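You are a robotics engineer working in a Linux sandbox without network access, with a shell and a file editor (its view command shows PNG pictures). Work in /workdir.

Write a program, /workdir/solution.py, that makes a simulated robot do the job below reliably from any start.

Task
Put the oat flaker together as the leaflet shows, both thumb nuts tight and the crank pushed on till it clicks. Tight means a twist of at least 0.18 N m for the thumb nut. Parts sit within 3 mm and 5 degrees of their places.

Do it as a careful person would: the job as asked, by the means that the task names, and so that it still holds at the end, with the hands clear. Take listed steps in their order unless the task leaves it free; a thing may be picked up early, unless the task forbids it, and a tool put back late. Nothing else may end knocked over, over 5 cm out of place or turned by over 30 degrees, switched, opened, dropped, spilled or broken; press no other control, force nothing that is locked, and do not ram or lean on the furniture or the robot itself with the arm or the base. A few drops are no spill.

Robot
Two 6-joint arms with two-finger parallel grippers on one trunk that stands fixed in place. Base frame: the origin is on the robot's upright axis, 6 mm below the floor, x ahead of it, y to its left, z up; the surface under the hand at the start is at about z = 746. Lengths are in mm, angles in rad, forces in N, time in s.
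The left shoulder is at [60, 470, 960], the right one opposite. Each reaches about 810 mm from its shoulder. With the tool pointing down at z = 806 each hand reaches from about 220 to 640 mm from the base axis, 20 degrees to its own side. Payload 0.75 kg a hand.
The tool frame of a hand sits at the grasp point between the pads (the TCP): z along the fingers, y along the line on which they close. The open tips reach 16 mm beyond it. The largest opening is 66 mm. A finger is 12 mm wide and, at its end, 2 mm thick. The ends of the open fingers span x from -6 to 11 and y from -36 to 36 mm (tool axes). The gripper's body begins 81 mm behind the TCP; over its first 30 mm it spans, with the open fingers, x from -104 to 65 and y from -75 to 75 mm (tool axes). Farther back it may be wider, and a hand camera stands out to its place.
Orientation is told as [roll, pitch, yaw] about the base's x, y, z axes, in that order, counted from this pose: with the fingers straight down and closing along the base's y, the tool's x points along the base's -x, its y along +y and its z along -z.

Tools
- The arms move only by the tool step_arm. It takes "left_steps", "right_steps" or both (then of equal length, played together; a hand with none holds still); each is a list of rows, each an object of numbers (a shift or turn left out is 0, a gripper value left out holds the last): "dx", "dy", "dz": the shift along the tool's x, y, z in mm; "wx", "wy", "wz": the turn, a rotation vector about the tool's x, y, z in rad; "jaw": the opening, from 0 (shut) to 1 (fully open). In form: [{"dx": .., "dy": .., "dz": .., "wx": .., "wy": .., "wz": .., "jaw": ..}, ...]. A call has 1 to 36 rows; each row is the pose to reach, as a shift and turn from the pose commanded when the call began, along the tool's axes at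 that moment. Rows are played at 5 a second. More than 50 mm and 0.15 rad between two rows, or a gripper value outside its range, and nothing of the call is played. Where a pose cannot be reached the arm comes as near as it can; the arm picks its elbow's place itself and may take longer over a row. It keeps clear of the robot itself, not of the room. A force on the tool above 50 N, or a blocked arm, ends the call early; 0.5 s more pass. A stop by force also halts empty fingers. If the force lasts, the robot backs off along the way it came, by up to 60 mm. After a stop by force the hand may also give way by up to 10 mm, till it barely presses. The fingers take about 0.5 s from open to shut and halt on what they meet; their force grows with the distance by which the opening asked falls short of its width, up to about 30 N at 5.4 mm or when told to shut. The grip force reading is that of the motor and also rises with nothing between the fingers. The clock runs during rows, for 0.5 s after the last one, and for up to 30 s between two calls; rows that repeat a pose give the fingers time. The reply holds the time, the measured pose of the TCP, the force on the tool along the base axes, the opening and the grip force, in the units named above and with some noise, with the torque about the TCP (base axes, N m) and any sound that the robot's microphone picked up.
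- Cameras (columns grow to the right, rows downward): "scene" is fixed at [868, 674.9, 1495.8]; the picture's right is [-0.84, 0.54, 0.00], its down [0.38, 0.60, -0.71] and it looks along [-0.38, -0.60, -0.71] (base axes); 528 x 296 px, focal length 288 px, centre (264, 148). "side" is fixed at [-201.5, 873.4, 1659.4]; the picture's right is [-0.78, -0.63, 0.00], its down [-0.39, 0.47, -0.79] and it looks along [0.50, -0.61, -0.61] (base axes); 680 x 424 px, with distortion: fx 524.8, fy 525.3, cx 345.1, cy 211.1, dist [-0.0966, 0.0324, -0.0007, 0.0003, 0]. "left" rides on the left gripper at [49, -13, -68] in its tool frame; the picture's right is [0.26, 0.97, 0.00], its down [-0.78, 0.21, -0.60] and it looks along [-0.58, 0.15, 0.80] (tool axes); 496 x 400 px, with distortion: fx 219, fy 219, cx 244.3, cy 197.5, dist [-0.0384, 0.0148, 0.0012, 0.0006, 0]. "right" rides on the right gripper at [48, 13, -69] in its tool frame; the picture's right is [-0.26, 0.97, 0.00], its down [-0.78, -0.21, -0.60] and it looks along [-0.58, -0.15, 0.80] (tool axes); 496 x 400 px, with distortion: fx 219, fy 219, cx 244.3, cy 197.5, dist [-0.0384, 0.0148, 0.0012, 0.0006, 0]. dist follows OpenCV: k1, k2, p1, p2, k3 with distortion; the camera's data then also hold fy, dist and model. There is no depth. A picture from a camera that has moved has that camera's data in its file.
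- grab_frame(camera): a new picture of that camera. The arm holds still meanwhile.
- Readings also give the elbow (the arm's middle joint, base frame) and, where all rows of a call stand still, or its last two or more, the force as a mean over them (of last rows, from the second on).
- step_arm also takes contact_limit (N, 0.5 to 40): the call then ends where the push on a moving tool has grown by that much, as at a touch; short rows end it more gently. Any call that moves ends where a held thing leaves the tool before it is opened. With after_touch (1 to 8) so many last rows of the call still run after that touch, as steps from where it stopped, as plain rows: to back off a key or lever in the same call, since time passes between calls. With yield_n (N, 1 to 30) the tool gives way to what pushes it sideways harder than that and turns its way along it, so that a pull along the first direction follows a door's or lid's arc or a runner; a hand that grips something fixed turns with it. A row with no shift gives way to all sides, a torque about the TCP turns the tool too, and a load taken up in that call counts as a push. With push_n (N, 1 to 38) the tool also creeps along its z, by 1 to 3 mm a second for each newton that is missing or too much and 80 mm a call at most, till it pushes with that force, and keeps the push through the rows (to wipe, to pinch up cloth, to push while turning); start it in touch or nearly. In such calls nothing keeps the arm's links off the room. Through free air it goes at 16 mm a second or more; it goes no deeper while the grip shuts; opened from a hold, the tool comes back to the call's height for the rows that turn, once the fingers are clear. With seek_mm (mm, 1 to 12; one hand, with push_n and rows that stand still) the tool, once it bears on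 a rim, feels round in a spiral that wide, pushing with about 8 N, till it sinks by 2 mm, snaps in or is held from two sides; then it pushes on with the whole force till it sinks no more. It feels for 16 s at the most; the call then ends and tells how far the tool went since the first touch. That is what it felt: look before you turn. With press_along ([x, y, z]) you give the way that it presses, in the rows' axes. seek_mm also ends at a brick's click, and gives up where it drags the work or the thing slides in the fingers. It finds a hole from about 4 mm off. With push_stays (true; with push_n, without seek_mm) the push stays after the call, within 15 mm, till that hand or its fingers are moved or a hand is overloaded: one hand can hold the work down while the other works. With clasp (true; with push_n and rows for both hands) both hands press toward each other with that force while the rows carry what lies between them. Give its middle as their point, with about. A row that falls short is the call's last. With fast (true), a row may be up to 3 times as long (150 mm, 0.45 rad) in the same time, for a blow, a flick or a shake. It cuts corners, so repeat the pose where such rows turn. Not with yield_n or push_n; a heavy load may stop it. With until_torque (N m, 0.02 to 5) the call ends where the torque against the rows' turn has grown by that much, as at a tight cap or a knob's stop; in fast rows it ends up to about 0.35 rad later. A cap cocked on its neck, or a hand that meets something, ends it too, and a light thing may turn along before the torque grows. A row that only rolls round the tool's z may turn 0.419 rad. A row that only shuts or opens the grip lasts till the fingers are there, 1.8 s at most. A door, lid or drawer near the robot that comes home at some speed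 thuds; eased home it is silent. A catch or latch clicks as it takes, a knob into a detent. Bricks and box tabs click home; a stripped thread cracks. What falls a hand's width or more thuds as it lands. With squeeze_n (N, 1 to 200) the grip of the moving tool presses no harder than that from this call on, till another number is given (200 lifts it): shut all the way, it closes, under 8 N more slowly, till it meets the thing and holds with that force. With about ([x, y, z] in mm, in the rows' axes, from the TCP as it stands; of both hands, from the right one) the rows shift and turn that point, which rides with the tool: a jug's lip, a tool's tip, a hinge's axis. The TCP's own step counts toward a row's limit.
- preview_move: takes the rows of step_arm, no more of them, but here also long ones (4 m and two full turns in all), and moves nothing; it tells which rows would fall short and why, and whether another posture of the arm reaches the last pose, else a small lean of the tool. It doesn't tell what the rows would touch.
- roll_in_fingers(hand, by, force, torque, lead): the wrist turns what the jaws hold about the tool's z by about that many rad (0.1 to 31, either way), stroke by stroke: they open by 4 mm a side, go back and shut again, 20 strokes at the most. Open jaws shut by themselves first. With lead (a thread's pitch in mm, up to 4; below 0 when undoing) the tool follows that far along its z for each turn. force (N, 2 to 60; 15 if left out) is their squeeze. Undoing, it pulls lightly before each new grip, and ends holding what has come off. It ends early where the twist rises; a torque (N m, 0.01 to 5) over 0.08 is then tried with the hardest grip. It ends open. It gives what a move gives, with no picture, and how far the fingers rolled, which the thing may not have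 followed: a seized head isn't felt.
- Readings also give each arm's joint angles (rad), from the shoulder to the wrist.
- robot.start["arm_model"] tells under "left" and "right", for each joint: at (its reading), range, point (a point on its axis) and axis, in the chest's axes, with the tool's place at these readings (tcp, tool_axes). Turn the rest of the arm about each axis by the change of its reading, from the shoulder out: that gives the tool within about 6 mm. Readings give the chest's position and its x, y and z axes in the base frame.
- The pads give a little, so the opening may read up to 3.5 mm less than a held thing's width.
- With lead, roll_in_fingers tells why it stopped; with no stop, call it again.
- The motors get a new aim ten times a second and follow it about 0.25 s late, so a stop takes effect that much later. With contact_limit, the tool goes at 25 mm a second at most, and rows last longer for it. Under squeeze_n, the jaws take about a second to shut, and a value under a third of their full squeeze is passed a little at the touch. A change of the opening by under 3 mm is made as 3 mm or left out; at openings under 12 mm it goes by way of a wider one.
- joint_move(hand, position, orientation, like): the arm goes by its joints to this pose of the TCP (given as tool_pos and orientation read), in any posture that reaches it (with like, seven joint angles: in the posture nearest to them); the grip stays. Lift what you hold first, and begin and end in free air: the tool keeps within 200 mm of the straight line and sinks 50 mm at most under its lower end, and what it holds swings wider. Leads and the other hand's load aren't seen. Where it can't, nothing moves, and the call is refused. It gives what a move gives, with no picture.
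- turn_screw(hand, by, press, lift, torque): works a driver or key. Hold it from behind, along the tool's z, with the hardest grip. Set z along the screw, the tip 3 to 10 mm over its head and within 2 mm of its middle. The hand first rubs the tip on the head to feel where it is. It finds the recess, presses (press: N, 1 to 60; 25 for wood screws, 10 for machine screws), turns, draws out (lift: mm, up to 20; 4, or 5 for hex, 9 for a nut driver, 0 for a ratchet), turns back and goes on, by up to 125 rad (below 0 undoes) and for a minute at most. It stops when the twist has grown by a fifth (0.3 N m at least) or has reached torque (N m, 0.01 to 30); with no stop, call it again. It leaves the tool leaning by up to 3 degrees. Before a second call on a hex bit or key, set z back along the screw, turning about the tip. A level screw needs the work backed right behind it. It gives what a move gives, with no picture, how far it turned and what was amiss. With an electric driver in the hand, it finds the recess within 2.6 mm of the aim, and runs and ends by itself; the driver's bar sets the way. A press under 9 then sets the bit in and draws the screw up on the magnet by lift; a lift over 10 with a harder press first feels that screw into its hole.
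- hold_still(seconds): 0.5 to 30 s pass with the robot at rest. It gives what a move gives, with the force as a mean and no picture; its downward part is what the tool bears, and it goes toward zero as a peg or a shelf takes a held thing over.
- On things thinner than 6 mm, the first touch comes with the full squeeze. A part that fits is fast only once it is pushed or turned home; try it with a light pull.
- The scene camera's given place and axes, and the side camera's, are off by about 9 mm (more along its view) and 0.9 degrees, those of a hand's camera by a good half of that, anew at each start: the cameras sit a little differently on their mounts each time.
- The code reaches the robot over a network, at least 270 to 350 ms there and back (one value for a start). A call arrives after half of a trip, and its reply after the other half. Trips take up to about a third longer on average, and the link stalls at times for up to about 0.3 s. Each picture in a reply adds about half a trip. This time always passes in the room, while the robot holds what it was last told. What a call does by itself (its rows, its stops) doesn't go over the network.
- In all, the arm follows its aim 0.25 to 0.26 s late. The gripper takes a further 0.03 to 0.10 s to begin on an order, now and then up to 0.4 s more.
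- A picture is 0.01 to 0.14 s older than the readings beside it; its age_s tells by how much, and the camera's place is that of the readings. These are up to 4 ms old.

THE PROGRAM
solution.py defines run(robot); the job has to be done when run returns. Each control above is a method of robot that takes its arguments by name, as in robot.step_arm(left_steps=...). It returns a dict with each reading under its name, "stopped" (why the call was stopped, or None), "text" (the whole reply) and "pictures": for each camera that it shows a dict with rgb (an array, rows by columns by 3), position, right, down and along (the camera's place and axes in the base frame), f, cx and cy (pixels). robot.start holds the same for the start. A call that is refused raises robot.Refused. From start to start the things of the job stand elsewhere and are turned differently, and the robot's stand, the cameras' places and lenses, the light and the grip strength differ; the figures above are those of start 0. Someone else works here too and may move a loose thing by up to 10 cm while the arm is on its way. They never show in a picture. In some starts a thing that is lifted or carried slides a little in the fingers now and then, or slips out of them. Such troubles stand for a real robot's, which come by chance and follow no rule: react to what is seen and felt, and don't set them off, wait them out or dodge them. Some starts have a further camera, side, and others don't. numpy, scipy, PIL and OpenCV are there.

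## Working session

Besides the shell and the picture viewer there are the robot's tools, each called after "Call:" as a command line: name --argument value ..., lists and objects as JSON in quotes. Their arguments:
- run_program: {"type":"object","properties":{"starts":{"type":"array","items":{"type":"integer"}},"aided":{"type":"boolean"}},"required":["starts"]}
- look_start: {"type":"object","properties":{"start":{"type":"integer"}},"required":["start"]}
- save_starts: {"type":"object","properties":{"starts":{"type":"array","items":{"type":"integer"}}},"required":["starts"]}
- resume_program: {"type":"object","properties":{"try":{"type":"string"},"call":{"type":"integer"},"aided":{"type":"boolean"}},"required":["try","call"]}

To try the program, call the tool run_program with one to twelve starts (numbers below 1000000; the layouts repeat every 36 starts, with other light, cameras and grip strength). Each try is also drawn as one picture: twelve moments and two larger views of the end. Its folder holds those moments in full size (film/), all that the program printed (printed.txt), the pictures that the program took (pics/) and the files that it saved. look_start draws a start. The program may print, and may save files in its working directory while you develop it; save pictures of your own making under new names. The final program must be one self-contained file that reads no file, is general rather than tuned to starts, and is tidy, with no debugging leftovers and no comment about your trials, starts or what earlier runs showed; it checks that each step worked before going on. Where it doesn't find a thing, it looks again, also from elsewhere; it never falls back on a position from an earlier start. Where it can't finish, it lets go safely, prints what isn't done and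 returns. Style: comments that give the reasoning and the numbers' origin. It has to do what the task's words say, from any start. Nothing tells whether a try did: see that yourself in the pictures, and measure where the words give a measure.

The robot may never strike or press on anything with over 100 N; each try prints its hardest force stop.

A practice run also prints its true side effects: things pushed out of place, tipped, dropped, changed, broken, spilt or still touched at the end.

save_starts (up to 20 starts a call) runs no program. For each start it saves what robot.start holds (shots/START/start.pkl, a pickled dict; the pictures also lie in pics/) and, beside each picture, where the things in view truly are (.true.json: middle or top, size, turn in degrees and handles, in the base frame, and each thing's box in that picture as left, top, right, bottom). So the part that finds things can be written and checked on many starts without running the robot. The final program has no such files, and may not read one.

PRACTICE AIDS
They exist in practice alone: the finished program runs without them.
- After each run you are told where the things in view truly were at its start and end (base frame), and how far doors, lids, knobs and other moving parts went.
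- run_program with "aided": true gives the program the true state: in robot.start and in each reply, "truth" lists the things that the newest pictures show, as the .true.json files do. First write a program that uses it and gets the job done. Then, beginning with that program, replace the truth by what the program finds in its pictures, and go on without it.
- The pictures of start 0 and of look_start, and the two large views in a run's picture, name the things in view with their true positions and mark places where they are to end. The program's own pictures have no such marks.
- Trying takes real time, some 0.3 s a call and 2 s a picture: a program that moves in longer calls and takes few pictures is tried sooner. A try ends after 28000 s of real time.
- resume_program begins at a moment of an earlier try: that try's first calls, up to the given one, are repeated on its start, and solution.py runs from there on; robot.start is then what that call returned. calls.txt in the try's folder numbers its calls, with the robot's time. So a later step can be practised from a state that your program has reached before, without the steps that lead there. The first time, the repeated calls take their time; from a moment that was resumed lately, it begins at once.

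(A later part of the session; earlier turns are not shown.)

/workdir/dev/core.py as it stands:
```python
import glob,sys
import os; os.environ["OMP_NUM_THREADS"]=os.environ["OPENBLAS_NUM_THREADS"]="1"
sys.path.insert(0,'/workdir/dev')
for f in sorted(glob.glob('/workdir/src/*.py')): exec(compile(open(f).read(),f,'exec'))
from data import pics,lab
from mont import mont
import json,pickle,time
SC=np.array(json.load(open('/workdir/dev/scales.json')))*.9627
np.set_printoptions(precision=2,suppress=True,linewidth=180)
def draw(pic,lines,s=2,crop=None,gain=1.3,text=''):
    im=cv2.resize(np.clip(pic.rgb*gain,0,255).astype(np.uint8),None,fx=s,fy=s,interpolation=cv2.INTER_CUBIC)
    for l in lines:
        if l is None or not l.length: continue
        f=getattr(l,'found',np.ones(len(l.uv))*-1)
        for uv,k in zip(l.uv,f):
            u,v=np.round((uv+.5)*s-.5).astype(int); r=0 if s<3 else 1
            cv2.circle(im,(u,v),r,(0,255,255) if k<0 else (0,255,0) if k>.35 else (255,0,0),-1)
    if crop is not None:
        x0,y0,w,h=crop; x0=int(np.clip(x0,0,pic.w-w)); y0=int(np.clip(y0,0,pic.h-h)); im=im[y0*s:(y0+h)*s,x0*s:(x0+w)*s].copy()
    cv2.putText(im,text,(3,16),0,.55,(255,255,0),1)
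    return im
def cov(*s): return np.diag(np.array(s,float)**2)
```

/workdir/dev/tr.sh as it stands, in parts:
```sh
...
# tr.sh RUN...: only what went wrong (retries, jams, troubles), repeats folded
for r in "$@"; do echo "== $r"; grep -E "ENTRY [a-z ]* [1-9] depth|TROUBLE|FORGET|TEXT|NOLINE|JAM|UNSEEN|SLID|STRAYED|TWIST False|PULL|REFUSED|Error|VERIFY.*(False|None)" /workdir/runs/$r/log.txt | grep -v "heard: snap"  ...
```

```bash
cd /workdir && awk '$1>=562 && $1<=582 || $1>=596 && $1<=620 || $1>=664' runs/033_start2/log.txt | grep -v "sighting\|match \(brush\|left tray\|right tray\|hopper\|lid\|crank\)\|438.0, -81\|BODY\|zero" | sed -E 's/ +/ /g' | cut -c1-140 | head -130
```

```text
 562 1469.7 PIC 136 right
 562 1469.7 TRUTH thumb nut [590.0, 306.0, 748.0] yaw -150.00 tilt 0 [740.0, 757.0]
 562 1469.7 match side share 0.59 len 172 seen 0.34 sur 1.1 [ 0.33 0.28 -0.26] [0. 0.04 0.03]
 562 1469.7 match plate share 0.76 len 772 seen 0.60 sur 1.5 [ 0.27 -0.12 0.34] [ 0.11 -0.04 0.09]
 562 1469.7 match nut share 0.64 len 197 seen 1.00 sur 0.4 [ 0.77 0.1 -0.33] [ 0.19 0.25 -0.01]
 562 1469.7 VERIFY left nut True up -0.3 aside 0.6 angle 0.3
 562 1469.7 CHECKPOINT attempt right nut cpu 90
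 562 1469.7 TAKE nut left cost 3.5 tilt 3 w 23.6 spot [316. -15. 739.]
 563 1474.9 move right v42 to [ 341.9 -375. 1071.3] err [1.9 1. 1.3] [-0. -0.1 0.2] w 35.2 F [6.5, 3.1, 4.2]
 564 1481.0 move left v42 to [592.8 310.2 809.5] err [-0.7 1.9 -4.1] [-0.1 0.2 0.4] w 30.6 F [0.9, -1.0, 3.9]
 565 1481.0 PIC 137 left
 565 1481.0 TRUTH thumb nut [590.0, 306.0, 748.0] yaw -150.00 tilt 0 [740.0, 757.0]
 565 1481.0 match nut share 0.19 len 195 seen 0.99 sur 2.9 [ 1.74 0.69 -1.13] [ 0.29 -0.55 0.03]
 565 1481.0 match nut share 0.85 len 190 seen 0.99 sur 2.1 [-3.21 -5.93 -0.99] [ 3.61 -2.97 -10.51]
 566 1484.2 move left v6 to [587.7 297.9 777.6] err [-0.2 -1.8 -1.8] [ 0. 0. -0.3] w 30.6 F [2.2, -0.8, 3.3]
 567 1484.2 PIC 138 left
 567 1484.2 TRUTH thumb nut [590.0, 306.0, 748.0] yaw -150.00 tilt 0 [740.0, 757.0]
 567 1484.2 match nut share 0.65 len 242 seen 0.99 sur 4.2 [-0.23 2.57 -0.55] [ 0.67 -0.89 -2.94]
 568 1486.9 move left v6 to [587.7 297.5 775.3] err [ 0. -4.2 17.1] [ 0. -0.1 0.4] w 31.6 F [-5.9, -0.2, 23.6]
 569 1488.9 move left v6 to [588.9 307. 760. ] err [1.2 5.3 1.7] [ 0.1 -0.1 0.1] w 30.4 F [-12.5, 4.9, 9.1]
 570 1490.4 move left v6 to [589. 306.9 759.9] err [1.3 5.2 1.6] [0.1 0.1 0.3] w 30.0 F [-13.3, 7.0, 10.4]
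 571 1492.0 grip left 0.0 -> 24.2
 572 1494.8 move left v7 to [588.3 300.7 805.8] err [-0.9 -4.2 1. ] [-0.2 -0.1 -0.4] w 24.2 F [4.3, -1.7, -6.0]
 573 1494.8 PIC 139 left
 573 1494.8 TRUTH thumb nut [594.0, 301.0, 797.0] yaw -149.00 tilt 42 [780.0, 815.0]
 573 1494.8 match nut* share 0.17 len 247 seen 0.92 sur 1.4 [-0.77 0.71 -0.72] [1.17 0.07 0.09]
 573 1494.8 match nut* share 0.49 len 252 seen 0.95 sur 2.8 [ 4.37 -1.29 6.58] [-6.05 17.43 1.56]
 573 1494.8 match nut* share 0.46 len 257 seen 0.95 sur 1.4 [ 4.24 -1.22 6.96] [-7.35 18.07 -3.01]
 573 1494.8 UNSEEN nut [False, None, None]
 573 1494.8 TROUBLE the nut doesn't sit in the fingers as it should
 574 1501.6 move left v28 to [434.3 104.7 796.9] err [-3.2 -2.2 -5.9] [ 0.3 0.5 -0. ] w 24.2 F [1.4, -1.3, 3.4]
 575 1501.6 PIC 140 left
 575 1501.6 TRUTH thumb nut [427.0, 111.0, 788.0] yaw -30.00 tilt 44 [770.0, 805.0]
 575 1501.6 match nut* share 0.43 len 242 seen 0.87 sur 3.9 [-0.19 3.19 -0.42] [-7.15 -2.08 -0.33]
 575 1501.6 match nut* share 0.48 len 250 seen 0.95 sur 2.7 [-1.08 4.18 6.11] [-13.27 -13.47 0.97]
 575 1501.6 match nut* share 0.61 len 257 seen 0.89 sur 3.1 [ 3.68 11.43 5.75] [ 39.73 -24.9 -13.3 ]
 575 1501.6 load [ 6.02 10.67 18.18] doubt [0.37 0.22 0.67 0.93 2.04 2.06]
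 576 1508.1 move left v6 to [443.5 110.5 770.5] err [-0.4 0.3 0.9] [-0.4 0.4 0.1] w 24.2 F [-2.9, 1.9, 7.7]
 577 1509.9 move left v3 to [444.6 109.5 770.3] err [ 0.8 -0.7 7.8] [-0.7 0.2 -0.1] w 24.2 F [-6.7, 7.4, 14.9]
 578 1511.7 grip left 30.2 -> 28.9
 579 1515.0 move left v6 to [462.3 140.8 809.2] err [-2.4 -0.8 -0.4] [ 0.1 0.1 -0.4] w 30.4 F [1.5, 0.0, -5.0]
 580 1515.0 PIC 141 left
 580 1515.0 TRUTH thumb nut [428.0, 105.0, 757.0] yaw -33.00 tilt 90 [742.0, 772.0]
 580 1515.0 FORGET brush
 580 1515.0 match nut share 0.20 len 207 seen 0.99 sur 2.9 [-2.7 0.95 1.91] [-2.5 -0.05 0.95]
 580 1515.0 match nut share 0.30 len 215 seen 1.00 sur 2.1 [-2.16 4.57 -1.37] [-1.63 -6.36 -1.34]
 580 1515.0 FORGET nut
 580 1515.0 CHECKPOINT attempt right nut cpu 92
 581 1522.1 move left v42 to [394.6 126.5 960.8] err [-0.4 -2.3 0.9] [-0.4 -0. -0.3] w 66.0 F [8.8, -7.4, 0.4]
 582 1522.1 PIC 142 left
 582 1522.1 TRUTH thumb nut [428.0, 105.0, 757.0] yaw -33.00 tilt 90 [742.0, 772.0]
 582 1522.1 match base share 0.68 len 532 seen 0.31 sur 2.3 [-0.51 2.14 -2.19] [0.08 0.17 0.12]
 596 1550.9 PIC 149 left
 596 1550.9 TRUTH thumb nut [428.0, 105.0, 757.0] yaw -33.00 tilt 90 [742.0, 772.0]
 596 1550.9 match base share 0.57 len 834 seen 0.30 sur 2.7 [1.19 1.73 0.69] [0.02 0. 0.12]
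 596 1550.9 match side share 0.53 len 210 seen 0.44 sur 2.2 [-0.16 0.22 0.47] [-0.09 0.1 -0.03]
 596 1550.9 TAKE nut left cost 1.5 tilt 23 w 23.6 spot None
 597 1556.6 move left v42 to [454.6 108.8 818.2] err [0.5 1.2 0.3] [ 0.2 -0.1 0.3] w 31.0 F [-1.3, -0.3, 3.2]
 598 1556.6 PIC 150 left
 598 1556.6 TRUTH thumb nut [428.0, 105.0, 757.0] yaw -33.00 tilt 90 [742.0, 772.0]
 598 1556.6 match nut share 0.58 len 127 seen 0.99 sur 1.5 [-3.97 0.31 1.13] [-1.41 1.01 -0.18]
 599 1559.7 move left v6 to [440.4 107.8 786.5] err [-0.7 -0.4 -0.3] [-0.1 -0. -0.2] w 31.0 F [2.1, -0.8, 3.7]
 600 1559.7 PIC 151 left
 600 1559.7 TRUTH thumb nut [428.0, 105.0, 757.0] yaw -33.00 tilt 90 [742.0, 772.0]
 600 1559.7 match nut share 0.55 len 160 seen 1.00 sur 1.4 [ 0.12 -0.7 1.42] [-0.43 0.25 -0.02]
 601 1562.5 move left v6 to [434.7 107.1 767.7] err [-0. -0.3 1. ] [ 0.2 -0.4 -0.1] w 31.0 F [2.0, -0.8, 2.1]
 602 1564.1 grip left 0.0 -> 23.8
 603 1566.7 move left v7 to [434.5 106.8 812. ] err [ 0.5 -0.4 -0.4] [-0.1 -0.1 0.2] w 23.8 F [1.0, -0.1, -5.1]
 604 1566.7 PIC 152 left
 604 1566.7 TRUTH thumb nut [427.0, 105.0, 802.0] yaw -34.00 tilt 90 [786.0, 817.0]
 604 1566.7 match nut* share 0.52 len 152 seen 0.80 sur 1.9 [-1.59 0.54 0.02] [-0.05 0.04 0.05]
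 604 1566.7 match nut* share 0.54 len 150 seen 0.80 sur 0.6 [-1.98 1. -1.32] [-0.54 0.4 -0.4 ]
 604 1566.7 load [12.47 1.81 17.56] doubt [1.3 0.3 2.38 8.15 1.52 3.3 ]
 605 1573.6 move left v28 to [ 414.2 -179.2 924.2] err [-2.9 -1.2 -3.1] [ 0. 0.2 -0.3] w 23.8 F [0.5, -2.3, 2.5]
 606 1578.5 move right v42 to [ 432.7 -260.4 949.5] err [ 0.1 -0.5 -0.9] [-0.1 0.1 0. ] w 66.0 F [-0.5, 0.7, 3.6]
 607 1579.9 move left v6 to [ 414.5 -179.4 920.2] err [-2.6 -1.3 -1.1] [-0.1 0.3 -0.2] w 23.8 F [-1.7, 3.4, 2.8]
 608 1581.3 move left v6 to [ 417.2 -178.1 920.4] err [ 0.1 -0.1 -0.9] [-0.1 0.1 -0.2] w 23.8 F [-2.9, 8.3, 1.7]
 609 1581.3 PIC 153 left
 609 1581.3 TRUTH thumb nut [420.0, -183.0, 915.0] yaw -161.00 tilt 179 [906.0, 924.0]
 609 1581.3 match plate share 0.50 len 1170 seen 0.31 sur 7.6 [-0.57 -1.72 2.36] [ 0.46 0.51 -0.34]
 609 1581.3 match plate share 0.50 len 1170 seen 0.31 sur 7.6 [-0.57 -1.72 2.36] [ 0.46 0.51 -0.34]
 609 1581.3 match nut* share 0.55 len 120 seen 0.79 sur 0.7 [ 1.61 -1.16 0.3 ] [ 0.93 0.74 -0.34]
 610 1581.3 PIC 154 right
 610 1581.3 TRUTH thumb nut [420.0, -183.0, 915.0] yaw -161.00 tilt 179 [906.0, 924.0]
 610 1581.3 match side share 0.67 len 330 seen 0.38 sur 1.4 [-0.71 -0.29 -0.29] [-0.06 -0.06 0.18]
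 610 1581.3 match plate share 0.76 len 347 seen 0.73 sur 3.6 [ 0.08 -0.66 -0.95] [ 0.17 0.05 -0.03]
 610 1581.3 match nut* share 0.36 len 102 seen 0.67 sur 0.6 [ 0.47 -0.57 -0.18] [ 0.64 0.38 -0.53]
 610 1581.3 load [11.47 1.92 19.28] doubt [1.09 0.25 2.01 8.13 1.44 3.18]
 611 1584.0 move left v6 to [ 416.9 -175.9 917.7] err [1.7 0.7 0.2] [ 0.1 0.3 -0. ] w 23.8 F [6.8, -15.9, -7.3]
 612 1585.2 move left v6 to [ 415.2 -175.7 917.1] err [ 0. 0.9 -0.5] [-0. 0.4 0.3] w 23.8 F [0.6, 0.5, -2.1]
 613 1586.4 move left v6 to [ 415.2 -176. 916.9] err [ 0. 0.6 -0.7] [0.2 0.2 0.1] w 23.8 F [-3.5, 10.0, 3.3]
 614 1588.7 move left v2 to [ 414.8 -177.5 912.9] err [-0.4 -0.8 3.3] [-0.5 -0.2 -0.2] w 23.8 F [0.9, -2.4, 4.6]
 618 1600.5 move left v2 to [ 413.6 -179.4 912.4] err [-1.6 -2.7 6.2] [-0.5 -0.8 -0.5] w 23.8 F [-1.9, 3.5, 7.1]
 618 1600.5 ENTRY right nut 0 depth 1.6/1.5/2.0 of 8.5
 619 1602.1 move left v6 to [ 414. -177.8 918.1] err [-1.2 -1.1 -2.5] [ 0.4 -0. -0.2] w 23.8 F [1.5, -5.8, -6.1]
 620 1603.4 move left v6 to [ 415. -177.7 921.6] err [-0.2 -1. 1. ] [-0.2 0. -0.1] w 23.8 F [4.8, -15.8, -5.6]
 664 1685.6 move left v2 to [ 417.4 -178.6 910.9] err [ 2.3 -0.7 5.6] [-0.4 -0.3 -0.2] w 23.6 F [-1.8, 6.3, 3.7]
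 664 1685.6 ENTRY right nut 5 depth 2.1/3.0/2.8 of 8.5
 665 1687.4 move left v6 to [ 416.8 -177.3 919.5] err [ 1.7 0.6 -0.3] [0. 0.2 0. ] w 23.6 F [4.8, -9.9, -7.3]
 666 1687.4 PIC 165 left
 666 1687.4 TRUTH thumb nut [420.0, -182.0, 916.0] yaw -163.00 tilt 178 [907.0, 925.0]
 666 1687.4 match plate share 0.73 len 1047 seen 0.35 sur 1.2 [1.32 0.09 0.43] [-0.05 -0.07 -0.17]
 666 1687.4 match nut* share 0.62 len 112 seen 0.77 sur 0.2 [ 0.13 -0.11 0.09] [-0.03 0.17 0.13]
 667 1687.4 PIC 166 right
 667 1687.4 TRUTH thumb nut [420.0, -182.0, 916.0] yaw -163.00 tilt 178 [907.0, 925.0]
 667 1687.4 match side share 0.76 len 272 seen 0.31 sur 1.5 [-0.62 0.21 0.08] [-0.05 -0.03 0.07]
 667 1687.4 match plate share 0.78 len 345 seen 0.72 sur 0.6 [-0.09 0.03 -0.07] [ 0.04 -0.01 0.08]
 667 1687.4 match nut* share 0.24 len 117 seen 0.81 sur 1.8 [ 1.45 -0.93 0.68] [0.52 0.68 0.08]
 667 1687.4 load [ 9.73 2.21 21.76] doubt [0.83 0.21 1.53 8.17 1.28 3.11]
 668 1689.9 move left v6 to [ 414.4 -178.2 917.1] err [-0.6 -0.5 0.4] [-0.1 0.1 -0.1] w 23.6 F [0.6, -1.0, 3.0]
 669 1692.3 move left v2 to [ 414.3 -178.1 910.8] err [-0.8 -0.3 2.1] [ 0.1 -0. -0.2] w 23.6 F [-0.1, 0.4, 3.9]
 671 1697.5 move left v2 to [ 414.7 -178.8 910.9] err [-0.4 -1.1 5.7] [-0.2 -0.4 -0.2] w 23.6 F [-2.1, 8.4, 4.4]
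 671 1697.5 ENTRY right nut 6 depth 2.9/3.0/2.8 of 8.5
 671 1697.5 TROUBLE the right nut doesn't find its way in
 672 1699.6 move left v4 to [ 414. -178.9 930.2] err [-0.6 -0.1 3.8] [ 0. -0.1 -0.3] w 23.6 F [0.4, 1.9, -6.2]
 673 1704.5 move right v42 to [ 338. -374.5 1069.1] err [-2. 1.5 -0.9] [0.2 0.2 0.5] w 66.0 F [0.9, -1.3, -5.1]
 673 1704.5 NOROUTE 2 nan
 673 1704.5 NOROUTE q [-1.19 0.97 0.88 1.35 0.48 -1.53] [-0.62 nan nan nan nan nan]
 674 1705.5 move left v4 to [ 414.1 -179.1 930.8] err [ 0.2 -0.2 0.6] [ 0. -0.3 -0. ] w 23.6 F [3.0, -4.5, -2.8]
 674 1705.5 NOROUTE 2 nan
 674 1705.5 NOROUTE q [-1.19 0.97 0.88 1.36 0.48 -1.54] [-0.62 nan nan nan nan nan]
 675 1706.8 move left v4 to [ 413.9 -179.2 930.9] err [-0.2 -0.1 0.1] [ 0. -0. -0.] w 23.6 F [1.2, -1.6, -4.1]
 675 1706.8 NOROUTE 2 nan
 675 1706.8 NOROUTE q [-1.2 0.97 0.88 1.36 0.48 -1.54] [-0.62 nan nan nan nan nan]
 676 1713.5 move left v28 to [ 341.7 375.9 1072.3] err [ 1.7 -0.1 2.3] [ 0.2 -0.4 0.1] w 23.6 F [6.5, -4.1, 2.0]
 676 1713.5 size 0.95
 676 1713.5 CHECKPOINT end cpu 103
```

```bash
cd /workdir && grep -h -E "ENTRY (long|short) roller|TAKE (long|short) roller" runs/033_start{0,2,3,8,10,14,20,22,28,29,32}/log.txt | sed -E 's/^ *([0-9]+) +[0-9.]+ /\1 /; s/ENTRY [a-z]* roller //; s/depth //; s/ of.*//; s/ w .*//; s/ roller//' | tr '\n' ';' | sed 's/[0-9]* TAKE short/\n&/g'; echo; awk '$1>=243 && $1<=270' runs/033_start10/log.txt | grep -v "sighting\|match \(brush\|left tray\|right tray\|hopper\|lid\|crank\)\|BODY\|zero" | sed -E 's/ +/ /g' | cut -c1-140 | head -60; grep "SLID\|TRUTH long" runs/033_start10/log.txt | awk '{print $1,$6,$7,$8,$10}' | tr '\n' ';'
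```

```text
276 TAKE short right cost 0.8 tilt 7;295 0 4.4/4.4/9.2;299 TAKE long right cost 0.5 tilt 7;317 0 4.8/4.8/8.5;
282 TAKE short right cost 0.0 tilt 7;299 0 4.7/4.7/9.0;303 TAKE long right cost 0.6 tilt 1;319 0 4.3/4.3/8.6;
278 TAKE short right cost 0.1 tilt 1;295 0 6.9/6.9/9.0;299 TAKE long right cost 0.6 tilt 0;319 0 6.7/6.7/9.9;
218 TAKE short right cost 0.5 tilt 7;240 0 -6.8/9.9/9.8;244 TAKE long right cost 0.5 tilt 0;267 0 -6.4/7.2/9.8;
213 TAKE short right cost 0.2 tilt 6;229 0 7.5/7.5/7.9;233 TAKE long right cost 0.5 tilt 1;256 0 -4.6/-5.4/-4.4;269 1 2.5/2.7/3.2;282 2 0.6/1.7/2.1;293 3 0.9/1.2/1.4;304 4 1.2/1.1/1.8;315 5 0.3/0.9/1.4;327 6 0.3/0.9/1.0;350 TAKE long right cost 0.5 tilt 9;368 0 4.6/4.6/8.7;
223 TAKE short right cost 0.1 tilt 15;242 0 6.6/6.6/8.7;246 TAKE long right cost 0.6 tilt 1;264 0 4.7/4.7/8.4;
221 TAKE short right cost 0.5 tilt 7;239 0 8.6/8.6/9.2;243 TAKE long right cost 0.6 tilt 15;259 0 6.2/6.2/7.7;
325 TAKE short right cost 0.0 tilt 9;343 0 6.3/6.3/8.5;347 TAKE long right cost 0.9 tilt 29;366 0 4.0/4.0/8.7;
235 TAKE short right cost 0.2 tilt 7;255 0 9.2/9.2/9.7;259 TAKE long right cost 0.5 tilt 1;276 0 4.7/4.7/9.3;
228 TAKE short right cost 0.1 tilt 15;247 0 5.0/5.0/9.5;251 TAKE long right cost 0.5 tilt 2;267 0 5.5/5.5/10.2;
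277 TAKE short right cost 0.1 tilt 15;296 0 4.4/4.4/8.2;300 TAKE long right cost 0.6 tilt 0;321 0 3.8/3.8/8.0;
 243 587.4 move left v42 to [ 455.8 146.5 1000.4] err [-1.5 1.3 -0.8] [ 0.3 0.3 -0.2] w 65.9 F [-9.0, 5.0, -0.6]
 244 588.8 move right v6 to [458.7 4.9 870.4] err [-3.2 2.6 3. ] [-0.1 -0.8 0.5] w 30.8 F [0.8, 7.8, 5.3]
 245 590.3 move right v6 to [459.4 5.6 871.4] err [-2.4 3.3 4. ] [ 0.3 -0.1 -0.1] w 30.8 F [-9.4, -14.8, 1.8]
 246 591.8 move right v6 to [459.4 6.2 870.5] err [-2.4 3.9 3.1] [-0. -0.4 0.9] w 30.8 F [-3.0, -0.2, 5.3]
 247 591.8 PIC 70 right
 247 591.8 TRUTH long roller [475.0, -18.0, 863.0] yaw 13.00 tilt 90 [841.0, 886.0]
 247 591.8 match long roller* share 0.45 len 660 seen 0.53 sur 1.9 [-1. 1.01 0.27] [ 0.05 -0.01 0.5 ]
 248 591.8 PIC 71 left
 248 591.8 TRUTH long roller [475.0, -18.0, 863.0] yaw 13.00 tilt 90 [841.0, 886.0]
 248 591.8 match side share 0.62 len 267 seen 0.46 sur 1.6 [ 0.33 -1.02 -0.02] [ 0. 0.01 -0.01]
 248 591.8 match long roller* share 0.26 len 170 seen 0.64 sur 1.8 [ 0.75 -0.02 1.73] [-0.09 -0.2 -0.52]
 248 591.8 load [0.9 0.24 8.55] doubt [0.93 0.15 0.39 1.89 0.47 0.18]
 249 595.1 move right v6 to [461.3 3.3 870.3] err [-1.8 2.4 6.2] [-0.1 -0.6 0.6] w 30.8 F [-5.2, -5.9, 6.1]
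 250 596.8 move right v6 to [461.7 3.5 870.1] err [-1.3 2.6 5.9] [ 0.1 -0.5 0.6] w 30.8 F [-6.8, -4.5, 7.7]
 251 598.4 move right v6 to [462.1 3.7 869.3] err [-0.9 2.8 5.1] [-0. -0.7 0.7] w 30.8 F [-7.2, -6.6, 9.9]
 252 601.5 move right v2 to [465.1 4.5 865.5] err [2. 3.7 9.4] [-0.1 -1.4 1.2] w 30.8 F [-7.3, -7.2, 11.8]
 256 614.5 move right v2 to [471.1 0.1 865.4] err [ 8. -0.8 13.5] [-0.1 -1.8 0.4] w 30.8 F [-5.0, -10.9, 15.3]
 256 614.5 ENTRY long roller 0 depth -4.6/-5.4/-4.4 of 9.3
 257 616.2 move right v6 to [466.5 -4. 868.4] err [ 3.4 -4.9 1.2] [-0.3 -0.1 -0.3] w 30.8 F [3.8, 3.1, -6.4]
 258 617.9 move right v6 to [468.3 0.2 866.5] err [ 5.3 -0.7 -0.6] [-0.1 -0.4 -0.4] w 30.8 F [-3.7, -11.5, 4.3]
 259 619.4 move right v6 to [466.4 1.2 867.8] err [3.4 0.3 0.7] [ 0.4 -0.1 -0.3] w 30.8 F [9.4, 14.6, -7.7]
 260 619.4 PIC 72 right
 260 619.4 TRUTH long roller [478.0, -24.0, 863.0] yaw -2.00 tilt 84 [834.0, 892.0]
 260 619.4 match long roller* share 0.31 len 617 seen 0.46 sur 2.8 [-0.27 0.12 0.16] [-3.44 -0.67 -3.5 ]
 260 619.4 match long roller* share 0.23 len 665 seen 0.57 sur 0.8 [-1.35 1.15 0.8 ] [3.3 0.71 4.09]
 260 619.4 match long roller* share 0.32 len 527 seen 0.54 sur 1.9 [ 9.81 10.23 -11.66] [-4.46 -4.01 -4.5 ]
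 261 619.4 PIC 73 left
 261 619.4 TRUTH long roller [478.0, -24.0, 863.0] yaw -2.00 tilt 84 [834.0, 892.0]
 261 619.4 match side share 0.54 len 127 seen 0.33 sur 2.7 [2.01 0.28 0.02] [ 0.02 -0.11 0.21]
 261 619.4 match side share 0.55 len 292 seen 0.50 sur 5.0 [ 3.28 0.77 -0.33] [ 0.03 0.03 -1.41]
 261 619.4 match long roller* share 0.16 len 115 seen 0.40 sur 2.8 [ 1.54 -0.46 -0.46] [ 1.2 -3.48 1.35]
 261 619.4 load [-6.85 0.28 25.28] doubt [0.65 0.21 0.8 2.58 0.78 0.55]
 262 623.0 move right v6 to [466.3 -17.7 874.2] err [ 8.2 -7.3 -2. ] [-0. 0.2 -0.9] w 30.8 F [8.4, 13.1, -7.9]
 263 624.8 move right v6 to [460.9 -13.5 877.5] err [ 2.8 -3.1 1.3] [ 0. -0. -0.6] w 30.8 F [6.2, 5.6, -6.1]
 264 626.2 move right v6 to [457.4 -7.7 877.9] err [-0.7 2.7 1.7] [-0. -0.4 0.9] w 30.8 F [-3.2, -6.7, 3.7]
 265 629.0 move right v2 to [465.4 -13.6 870.6] err [ 7.3 -3.1 2.4] [ 0.1 -0.6 -0.2] w 30.8 F [1.5, 1.6, 5.6]
 269 641.2 move right v2 to [460.7 -7.9 869.7] err [2.6 2.6 5.8] [ 0.3 -1. 0.7] w 30.8 F [0.7, 2.1, 7.4]
 269 641.2 ENTRY long roller 1 depth 2.5/2.7/3.2 of 9.3
 270 643.1 move right v6 to [454.4 -8.7 876.5] err [-3.7 1.7 -2.8] [0.1 0.2 0.1] w 30.8 F [0.5, 2.2, -10.1]
235 [468.0, -221.0, 759.0] -164.00;237 [468.0, -221.0, 759.0] -164.00;241 [468.0, -220.0, 804.0] -165.00;247 [475.0, -18.0, 863.0] 13.00;248 [475.0, -18.0, 863.0] 13.00;260 [478.0, -24.0, 863.0] -2.00;261 [478.0, -24.0, 863.0] -2.00;273 [469.0, -34.0, 872.0] 7.00;274 [469.0, -34.0, 872.0] 7.00;284 [467.0, -37.0, 870.0] 11.00;285 [467.0, -37.0, 870.0] 11.00;295 [463.0, -37.0, 869.0] 11.00;296 [463.0, -37.0, 869.0] 11.00;306 [460.0, -36.0, 869.0] 11.00;307 [460.0, -36.0, 869.0] 11.00;318 [457.0, -36.0, 870.0] 10.00;319 [457.0, -36.0, 870.0] 10.00;331 [470.0, -236.0, 803.0] -174.00;338 [467.0, -229.0, 773.0] -146.00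;340 [467.0, -229.0, 773.0] -146.00;342 [467.0, -229.0, 773.0] -146.00;344 [467.0, -229.0, 773.0] -146.00;346 [467.0, -229.0, 773.0] -146.00;348 [467.0, -229.0, 773.0] -146.00;350 [467.0, -229.0, 773.0] -146.00;352 [467.0, -229.0, 773.0] -146.00;354 [467.0, -229.0, 773.0] -146.00;358 [467.0, -228.0, 817.0] -146.00;363 [462.0, -8.0, 859.0] 6.00;364 [462.0, -8.0, 859.0] 6.00;372 [463.0, -10.0, 843.0] 4.00;
```

```bash
cd /workdir && awk '$1>=233 && $1<=242' runs/033_start10/log.txt | grep -v "sighting\|match \(brush\|left tray\|right tray\|hopper\|lid\|crank\)\|BODY\|zero" | sed -E 's/ +/ /g' | cut -c1-140 | head -60;  awk '$1>=226 && $1<=240' runs/033_start8/log.txt | grep -v "sighting\|match \(brush\|left tray\|right tray\|hopper\|lid\|crank\)\|BODY\|zero" | sed -E 's/ +/ /g' | cut -c1-140 | head -40; cd dev; python sh.py 033_start10 69,70,71 1 3
```

```text
 233 556.9 PIC 66 right
 233 556.9 TRUTH short roller [503.0, 13.0, 843.0] yaw 13.00 tilt 90 [821.0, 865.0]
 233 556.9 match side share 0.49 len 382 seen 0.46 sur 1.8 [-0. 0.09 -0.3 ] [-0.05 -0.08 0.13]
 233 556.9 match short roller share 0.66 len 390 seen 0.72 sur 0.4 [-0.29 0.77 -0.04] [ 0.39 0.09 -0.04]
 233 556.9 VERIFY short roller True up -0.1 aside 0.9 angle 0.5
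 233 556.9 CHECKPOINT attempt long roller cpu 55
 233 556.9 TAKE long roller right cost 0.5 tilt 1 w 31.5 spot None
 234 565.7 move right v42 to [ 456.8 -196.9 828.8] err [ 0.8 -0.8 0.8] [ 0.1 -0.2 0.1] w 49.9 F [1.5, 1.1, 3.2]
 235 565.7 PIC 67 right
 235 565.7 TRUTH long roller [468.0, -221.0, 759.0] yaw -164.00 tilt 90 [740.0, 777.0]
 235 565.7 match long roller share 0.37 len 512 seen 0.79 sur 2.8 [-0.55 2.43 -1.25] [-0.27 -1.1 -0.67]
 236 569.2 move right v6 to [ 455.9 -194.9 795.9] err [ 1.4 -1.3 1.7] [ 0.2 -0.3 -0. ] w 49.9 F [3.2, 0.9, 3.5]
 237 569.2 PIC 68 right
 237 569.2 TRUTH long roller [468.0, -221.0, 759.0] yaw -164.00 tilt 90 [740.0, 777.0]
 237 569.2 match long roller share 0.42 len 605 seen 0.70 sur 2.6 [0.38 0.22 0.48] [ 0.91 -0.72 0.41]
 238 572.2 move right v6 to [ 454.8 -194. 771. ] err [ 0.3 -0.2 -1.4] [ 0. -0. 0.1] w 49.9 F [4.0, 1.6, 2.8]
 239 574.2 grip right 0.0 -> 30.8
 240 576.9 move right v7 to [ 454.3 -193.4 815.9] err [0.8 1.5 0.6] [0.2 0.1 0.2] w 30.8 F [0.0, -2.2, -9.5]
 241 576.9 PIC 69 right
 241 576.9 TRUTH long roller [468.0, -220.0, 804.0] yaw -165.00 tilt 90 [785.0, 823.0]
 241 576.9 match long roller* share 0.36 len 670 seen 0.53 sur 0.6 [ 0.16 -0.5 -0.09] [-1.08 -0.31 0.47]
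 241 576.9 load [ 2.12 -0.02 9.23] doubt [0.42 0.16 0.37 1.8 0.33 0.15]
 242 583.1 move right v28 to [458.4 4.6 871.3] err [-3.4 2.2 -2.1] [-0.3 0.1 0.3] w 30.8 F [0.6, 1.3, 0.2]
 226 543.0 move right v7 to [ 426.9 -270.4 821.9] err [-0.5 -1.5 -3.5] [-0.3 0.1 -0.4] w 31.4 F [0.4, 0.2, -11.2]
 227 543.0 PIC 63 right
 227 543.0 TRUTH short roller [422.0, -272.0, 812.0] yaw -168.00 tilt 90 [793.0, 831.0]
 227 543.0 match short roller* share 0.59 len 732 seen 0.72 sur 0.3 [ 0.04 -0.08 0.23] [-0.47 -0.08 -0.19]
 227 543.0 load [ 4.25 -0.02 10.53] doubt [0.24 0.15 0.34 1.79 0.14 0.27]
 228 550.2 move right v28 to [539.9 32.1 884.1] err [-2.4 2.8 -1.2] [0.3 0.2 0.4] w 31.4 F [2.3, 2.7, 3.2]
 229 554.9 move left v42 to [545. 163.4 951.1] err [-0.1 1.4 0.8] [-0.1 0. -0.2] w 66.0 F [-12.0, 2.6, 1.0]
 230 556.4 move right v6 to [541.9 30.9 882.8] err [-0.4 1.7 3.5] [0.6 0. 0. ] w 31.4 F [0.1, 0.7, 4.6]
 231 557.9 move right v6 to [542.1 30.6 882.8] err [-0.2 1.4 3.5] [ 0.6 -0.1 -0.2] w 31.4 F [-9.9, -10.1, 3.7]
 232 559.3 move right v6 to [542.6 30.8 882.6] err [0.3 1.6 3.3] [ 0.4 -0.6 0.3] w 31.4 F [-1.5, 0.1, 6.2]
 233 559.3 PIC 64 right
 233 559.3 TRUTH short roller [546.0, 30.0, 876.0] yaw 10.00 tilt 90 [853.0, 898.0]
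 233 559.3 match short roller* share 0.68 len 725 seen 0.72 sur 0.3 [ 0.01 0.06 -0.08] [0.02 0.02 0.24]
 234 559.3 PIC 65 left
 234 559.3 TRUTH short roller [546.0, 30.0, 876.0] yaw 10.00 tilt 90 [853.0, 898.0]
 234 559.3 match side share 0.62 len 322 seen 0.38 sur 2.1 [ 1.25 -1.42 0.33] [-0.07 0. 0.02]
 234 559.3 match short roller* share 0.53 len 175 seen 0.72 sur 2.0 [ 0.51 0.51 -0.83] [-0.06 0.04 -0.08]
 234 559.3 load [ 4.05 -0.03 10.92] doubt [0.22 0.14 0.29 1.88 0.13 0.28]
 235 562.3 move right v6 to [543.1 30.3 882. ] err [0.5 2.5 5.5] [ 1.2 -0.3 -0.3] w 31.4 F [-5.9, -6.0, 7.9]
 236 563.9 move right v6 to [543.2 30.4 882. ] err [0.6 2.6 5.5] [ 1. -0.3 -0. ] w 31.4 F [0.8, 2.4, 8.9]
 237 565.6 move right v6 to [543.1 30.3 882.2] err [0.5 2.5 5.7] [ 0.7 -0.3 -0.3] w 31.4 F [-8.5, -8.8, 9.3]
 238 568.5 move right v2 to [545.2 31.4 880.1] err [ 2.6 3.6 11.6] [ 1.4 -1.1 0.2] w 31.4 F [-3.7, -2.2, 12.3]
 240 573.4 move right v2 to [542.7 25.9 863.7] err [ 0. -2. -0.4] [-0.5 -0.1 0.1] w 31.4 F [12.9, 17.6, -4.0]
 240 573.4 ENTRY short roller 0 depth -6.8/9.9/9.8 of 9.4
```

View /workdir/dev/m.png

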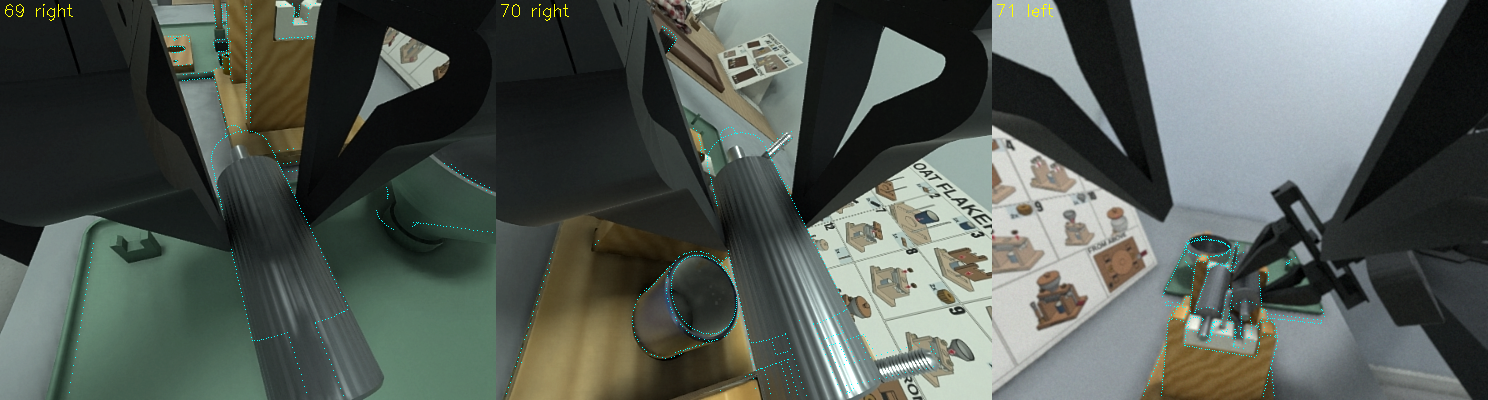

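```bash
cd /workdir && for r in 0 3 14 20 22 28 29; do echo "== $r"; grep -E "TAKE crank|BRACE|ENTRY crank|PRESS|PULL|SEAT crank|VERIFY crank|snap|blocked|left the tool" runs/033_start$r/log.txt | awk '$1>600' | sed -E 's/^ *([0-9]+) +[0-9.]+ /\1 /; s/ENTRY crank //; s/depth //; s/ of [0-9.]*$//; s/ w [0-9.]* spot None//; s/TEXT.*(snap|blocked|left the tool).*/\1/; s/^[0-9]+ PRESS ([0-9]+) (\S+) .*/P\1:\2/; s/ +/ /g' | tr '\n' ';' | cut -c1-2600; echo; done
```

```text
== 0
1108 TAKE crank right cost 0.6 tilt 20;1124 BRACE [ 2.32 4.28 -1.15] [ 0.09 -0.96 -0.26];1130 0 4.6/4.6/8.7;P8:1.31;1133 snap;P11:0.61;1144 SEAT crank height 0.1;1147 VERIFY crank True up 1.2 aside 2.0 angle 0.8;

== 3
808 TAKE crank right cost 0.4 tilt 22;822 BRACE [ 4.17 3.14 -1.37] [ 0.02 -0.97 -0.26];829 0 2.2/3.7/8.1;P8:1.51;P11:1.36;P14:1.28;P17:1.28;835 blocked;P20:1.26;836 blocked;P23:1.16;837 blocked;P26:1.18;838 blocked;P29:1.31;839 blocked;P32:1.03;840 blocked;P32:0.88;845 PULL 12.42;857 TAKE crank right cost 0.4 tilt 23;872 BRACE [ 2.85 2.02 -0.84] [ 0.01 -0.97 -0.26];877 0 5.6/5.6/10.7;P8:2.16;880 snap;P11:0.97;883 SEAT crank height 0.1;886 VERIFY crank True up 1.1 aside 2.3 angle 0.7;

== 14
667 TAKE crank right cost 7.4 tilt 6 w 19.9 spot [233. -51. 741.];684 TAKE crank right cost 1.4 tilt 22;700 BRACE [2.57 2.84 0.14] [-0.05 -0.96 -0.26];708 0 1.5/6.6/10.6;P8:1.54;P11:1.34;712 snap;P14:0.84;715 SEAT crank height 0.1;718 VERIFY crank True up 2.4 aside 3.1 angle 0.9;

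== 20
755 TAKE crank right cost 0.6 tilt 16;770 BRACE [ 0.59 4.6 -3.76] [ 0.23 -0.94 -0.26];776 0 5.1/5.1/9.4;P8:0.98;P11:0.68;780 snap;P14:-0.47;783 SEAT crank height -0.7;786 VERIFY crank True up 0.4 aside 2.5 angle 1.5;

== 22
821 TAKE crank right cost 6.7 tilt 14 w 21.3 spot [ 403. -413. 751.];839 TAKE crank right cost 0.3 tilt 22;854 BRACE [3.49 2.75 0.01] [ 0.02 -0.97 -0.26];862 0 2.6/5.8/9.7;P8:1.20;865 snap;P11:0.53;868 SEAT crank height 0.2;871 VERIFY crank True up 1.0 aside 2.2 angle 0.5;

== 28
794 TAKE crank right cost 0.6 tilt 22;801 left the tool;808 TAKE crank right cost 0.5 tilt 11;824 BRACE [-0.75 2.73 -2.27] [ 0.04 -0.97 -0.26];831 0 1.2/4.1/9.3;P8:2.91;P11:2.70;P14:2.68;P17:2.71;837 blocked;P20:2.81;838 blocked;P23:2.70;839 blocked;P26:2.83;840 blocked;P29:2.79;841 blocked;P32:2.70;842 blocked;P32:2.81;847 PULL 13.12;857 TAKE crank right cost 0.3 tilt 23;874 BRACE [ 2.48 2.46 -2.2 ] [ 0.06 -0.96 -0.26];882 0 0.8/4.7/10.6;P8:2.68;P11:2.60;P14:1.33;P17:1.09;888 blocked;P20:1.27;889 blocked;P23:1.23;890 blocked;P26:1.16;891 blocked;P29:1.17;892 blocked;P32:1.25;893 blocked;P32:1.17;898 PULL 10.88;907 TAKE crank right cost 0.3 tilt 23;924 BRACE [ 3.33 2.41 -1.05] [ 0.05 -0.96 -0.26];930 0 2.0/5.4/9.9;P8:2.18;P11:2.00;P14:1.41;P17:1.72;P20:2.00;937 blocked;P23:2.09;938 blocked;P26:2.01;939 blocked;P29:2.28;940 blocked;P32:2.00;941 blocked;P32:2.27;946 PULL 7.09;956 TAKE crank right cost 0.3 tilt 23;971 BRACE [ 2.72 3.07 -1. ] [ 0.05 -0.96 -0.26];977 0 0.2/6.1/10.6;P8:2.36;P11:2.14;P14:1.84;P17:1.12;P20:0.93;984 blocked;P23:0.92;985 blocked;P26:0.93;986 blocked;P29:0.95;987 blocked;P32:1.09;988 blocked;P32:0.78;993 PULL 10.38;1004 TAKE crank right cost 0.3 tilt 23;1019 BRACE [ 1.54 2.73 -0.96] [ 0.05 -0.96 -0.26];1025 0 1.1/6.0/11.2;P8:2.66;P11:2.50;P14:1.87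;P17:1.21;P20:1.32;1032 blocked;P23:1.50;1033 blocked;P26:1.30;1034 blocked;P29:1.53;1035 blocked;P32:1.17;1036 blocked;P32:1.48;1041 PULL 11.82;1052 TAKE crank right cost 0.3 tilt 23;1067 BRACE [ 1.59 2.39 -1.59] [ 0.06 -0.96 -0.26];1075 0 1.2/5.6/10.3;P8:2.68;P11:2.39;P14:2.24;P17:0.23;P20:0.19;1082 blocked;P23:0.20;1083 blocked;P26:0.22;1084 blocked;P29:0.13;1085 blocked;P32:0.61;1086 blocked;P32:0.00;1091 PULL 10.62;1100 TAKE crank right cost 0.3 tilt 24;1107 left the tool;1119 TAKE crank right cost 0.2 tilt 22;1136 BRACE [ 0.88 2.35 -1.57] [ 0.06 -0.96 -0.26];1144 0 0.7/4.3/9.0;P8:2.15;P11:1.88;P14:1.71;1149 snap;P17:-1.28;1160 SEAT crank height 1.0;1163 VERIFY crank True up 2.4 aside 2.8 angle 1.0;

== 29
667 TAKE crank right cost 6.5 tilt 1 w 21.3 spot [ 249. -226. 743.];683 TAKE crank right cost 0.7 tilt 23;699 BRACE [ 4.99 2.28 -0.53] [-0.13 -0.96 -0.26];707 0 2.5/4.6/9.5;P8:1.75;P11:1.32;P14:1.14;P17:1.33;713 blocked;P20:1.32;714 blocked;P23:1.30;715 blocked;P26:1.07;726 SEAT crank height 0.4;729 VERIFY crank True up 1.9 aside 3.1 angle 0.1;
```

```bash
cd /workdir && awk '$1>=325 && $1<=346' runs/033_start28/log.txt | grep -v "sighting\|match\|BODY\|zero\|TRUTH\|TEXT step_arm hardest" | sed -E 's/ +/ /g' | cut -c1-170 | head -60
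```

```text
 325 803.5 move left v6 to [330.5 79.4 805.5] err [-0.5 1.3 -4. ] [0.6 0.2 0.3] w 23.2 F [0.7, 0.1, -6.5]
 326 803.5 PIC 88 left
 326 803.5 CHECKPOINT attempt right clamp cpu 68
 326 803.5 TAKE clamp right cost 1.1 tilt 23 w 17.5 spot None
 327 809.9 move left v42 to [ 340.9 374.8 1069.2] err [ 0.9 -1.2 -0.8] [0.1 0.3 0.2] w 23.2 F [7.2, -3.2, 3.0]
 328 814.5 move right v42 to [329.5 87. 812.6] err [-3.2 2.3 -0.9] [-0.1 0. 0.2] w 24.0 F [1.5, 2.1, 2.7]
 329 814.5 PIC 89 right
 330 817.8 move right v6 to [337. 91.3 783.4] err [0.1 0.7 0.9] [ 0.3 -0. 0. ] w 24.0 F [-6.1, -13.5, 2.3]
 331 817.8 PIC 90 right
 332 820.7 move right v6 to [339.3 96.5 762.3] err [-0.2 2.3 2.1] [ 0.3 -0.3 0.1] w 24.0 F [-3.1, -6.7, 3.5]
 333 822.2 move right v6 to [338.1 93. 757.9] err [-1.4 -1.2 -2.3] [-0.2 0.2 0.2] w 24.0 F [-2.9, -4.9, 3.6]
 334 823.5 move right v6 to [339.7 92.7 758.9] err [ 0.1 -1.5 -1.3] [-0.2 0.1 0.1] w 24.0 F [-3.5, -7.4, 1.7]
 335 825.1 grip right 0.0 -> 17.2
 336 827.7 move right v7 to [339.4 93.7 805.5] err [-0.1 1. 1.6] [ 0.3 -0. 0.1] w 17.2 F [-0.5, 1.2, -6.2]
 337 827.7 PIC 91 right
 337 827.7 load [ 4.97 -0.07 20.21] doubt [0.26 0.18 0.4 0.45 0.27 0.22]
 338 832.8 move right v28 to [485.8 -58.9 933.9] err [ 3.8 -5.2 -0.8] [-0.3 0. -0.6] w 17.2 F [0.6, 0.8, 3.0]
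 338 832.8 NOROUTE 2 30.0 hand-base (all 20.0) at [ 341. 375. 1069.]
 338 832.8 NOROUTE 87 30.0 hand-base (all 0.1) at [424. 74. 953.]
 338 832.8 NOROUTE 88 30.0 hand-base (all -4.6) at [443. 131. 988.]
 338 832.8 NOROUTE 94 30.0 hand-base (all -17.2) at [ 384. 5. 1072.]
 338 832.8 NOROUTE 98 30.0 hand-base (all -25.5) at [ 379. -3. 1109.]
 338 832.8 NOROUTE 103 30.0 hand-base (all -14.0) at [ 385. 6. 1157.]
 338 832.8 NOROUTE 109 30.0 hand-base (all -11.9) at [ 355. -35. 1137.]
 338 832.8 NOROUTE 107 30.0 hand-base (all -2.1) at [431. 71. 951.]
 338 832.8 NOROUTE 109 30.0 hand-base (all -6.1) at [455. 130. 985.]
 338 832.8 NOROUTE 114 30.0 hand-base (all -17.9) at [ 387. 6. 1073.]
 338 832.8 NOROUTE 118 30.0 hand-base (all -26.7) at [ 381. -3. 1110.]
 338 832.8 NOROUTE 123 30.0 hand-base (all -13.9) at [ 388. 6. 1159.]
 338 832.8 NOROUTE 130 30.0 hand-base (all -11.9) at [ 355. -35. 1137.]
 338 832.8 NOROUTE 89 30.0 hand-base (all -7.9) at [445. 123. 986.]
 338 832.8 NOROUTE 91 30.0 hand-base (all -9.4) at [434. 89. 992.]
 338 832.8 NOROUTE 100 30.0 hand-base (all -24.9) at [ 380. -1. 1140.]
 338 832.8 NOROUTE 105 30.0 hand-base (all -11.9) at [ 355. -35. 1143.]
 338 832.8 NOROUTE 111 30.0 hand-base (all -11.4) at [ 355. -35. 1136.]
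 338 832.8 NOROUTE 109 30.0 hand-base (all 0.4) at [409. 43. 949.]
 338 832.8 NOROUTE 111 30.0 hand-base (all -2.5) at [393. 15. 956.]
 338 832.8 NOROUTE 116 30.0 hand-base (all -17.4) at [ 383. 4. 1075.]
 338 832.8 NOROUTE 120 30.0 hand-base (all -26.0) at [ 377. -4. 1112.]
 338 832.8 NOROUTE 125 30.0 hand-base (all -11.4) at [ 355. -35. 1136.]
 338 832.8 NOROUTE 132 30.0 hand-base (all -11.9) at [ 355. -35. 1137.]
 338 832.8 NOROUTE q [-0.33 -0.21 1.77 -0. 1.59 -0.33] [-1.38 0.86 1.41 1.68 1.3 -2.26]
 339 841.9 TEXT step_arm the right forearm leant on something, up to 38 N | hardest press of base, trunk or arm so far: 37 N
 339 841.9 move left v42 to [331.1 -37. 943.3] err [-2.4 -2.6 1.3] [-0.1 0.1 -0.1] w 66.0 F [0.5, -1.0, 3.0]
 340 844.4 move right v6 to [484.4 -53.5 933.7] err [2.3 0.2 5. ] [ 0.7 -0.4 -0.2] w 17.2 F [5.9, 5.9, -2.6]
 341 845.9 move right v6 to [481.2 -54.5 926.7] err [-0.9 -0.8 -2. ] [-0.2 0.1 0. ] w 17.2 F [-3.3, -4.2, 1.0]
 342 845.9 PIC 92 right
 343 845.9 PIC 93 left
 343 845.9 load [ 4.98 -0.06 20.1 ] doubt [0.25 0.16 0.39 0.42 0.24 0.21]
 344 848.6 move right v6 to [482. -53.8 925.7] err [-0.2 -0. 0.1] [-0.2 0. -0.2] w 17.2 F [-0.7, -0.6, 2.7]
 345 851.1 move right v2 to [483. -53.9 917. ] err [ 0.7 -0.1 -0.6] [-0. -0.1 -0.2] w 17.2 F [-0.4, -1.4, 1.9]
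 346 853.1 move right v2 to [482.9 -53.8 909.8] err [ 0.7 -0. -2.8] [ 0.2 -0.1 0. ] w 17.2 F [5.0, 5.6, 2.7]
 346 853.1 ENTRY right clamp 0 depth 5.6/5.6/12.8 of 10.0
```

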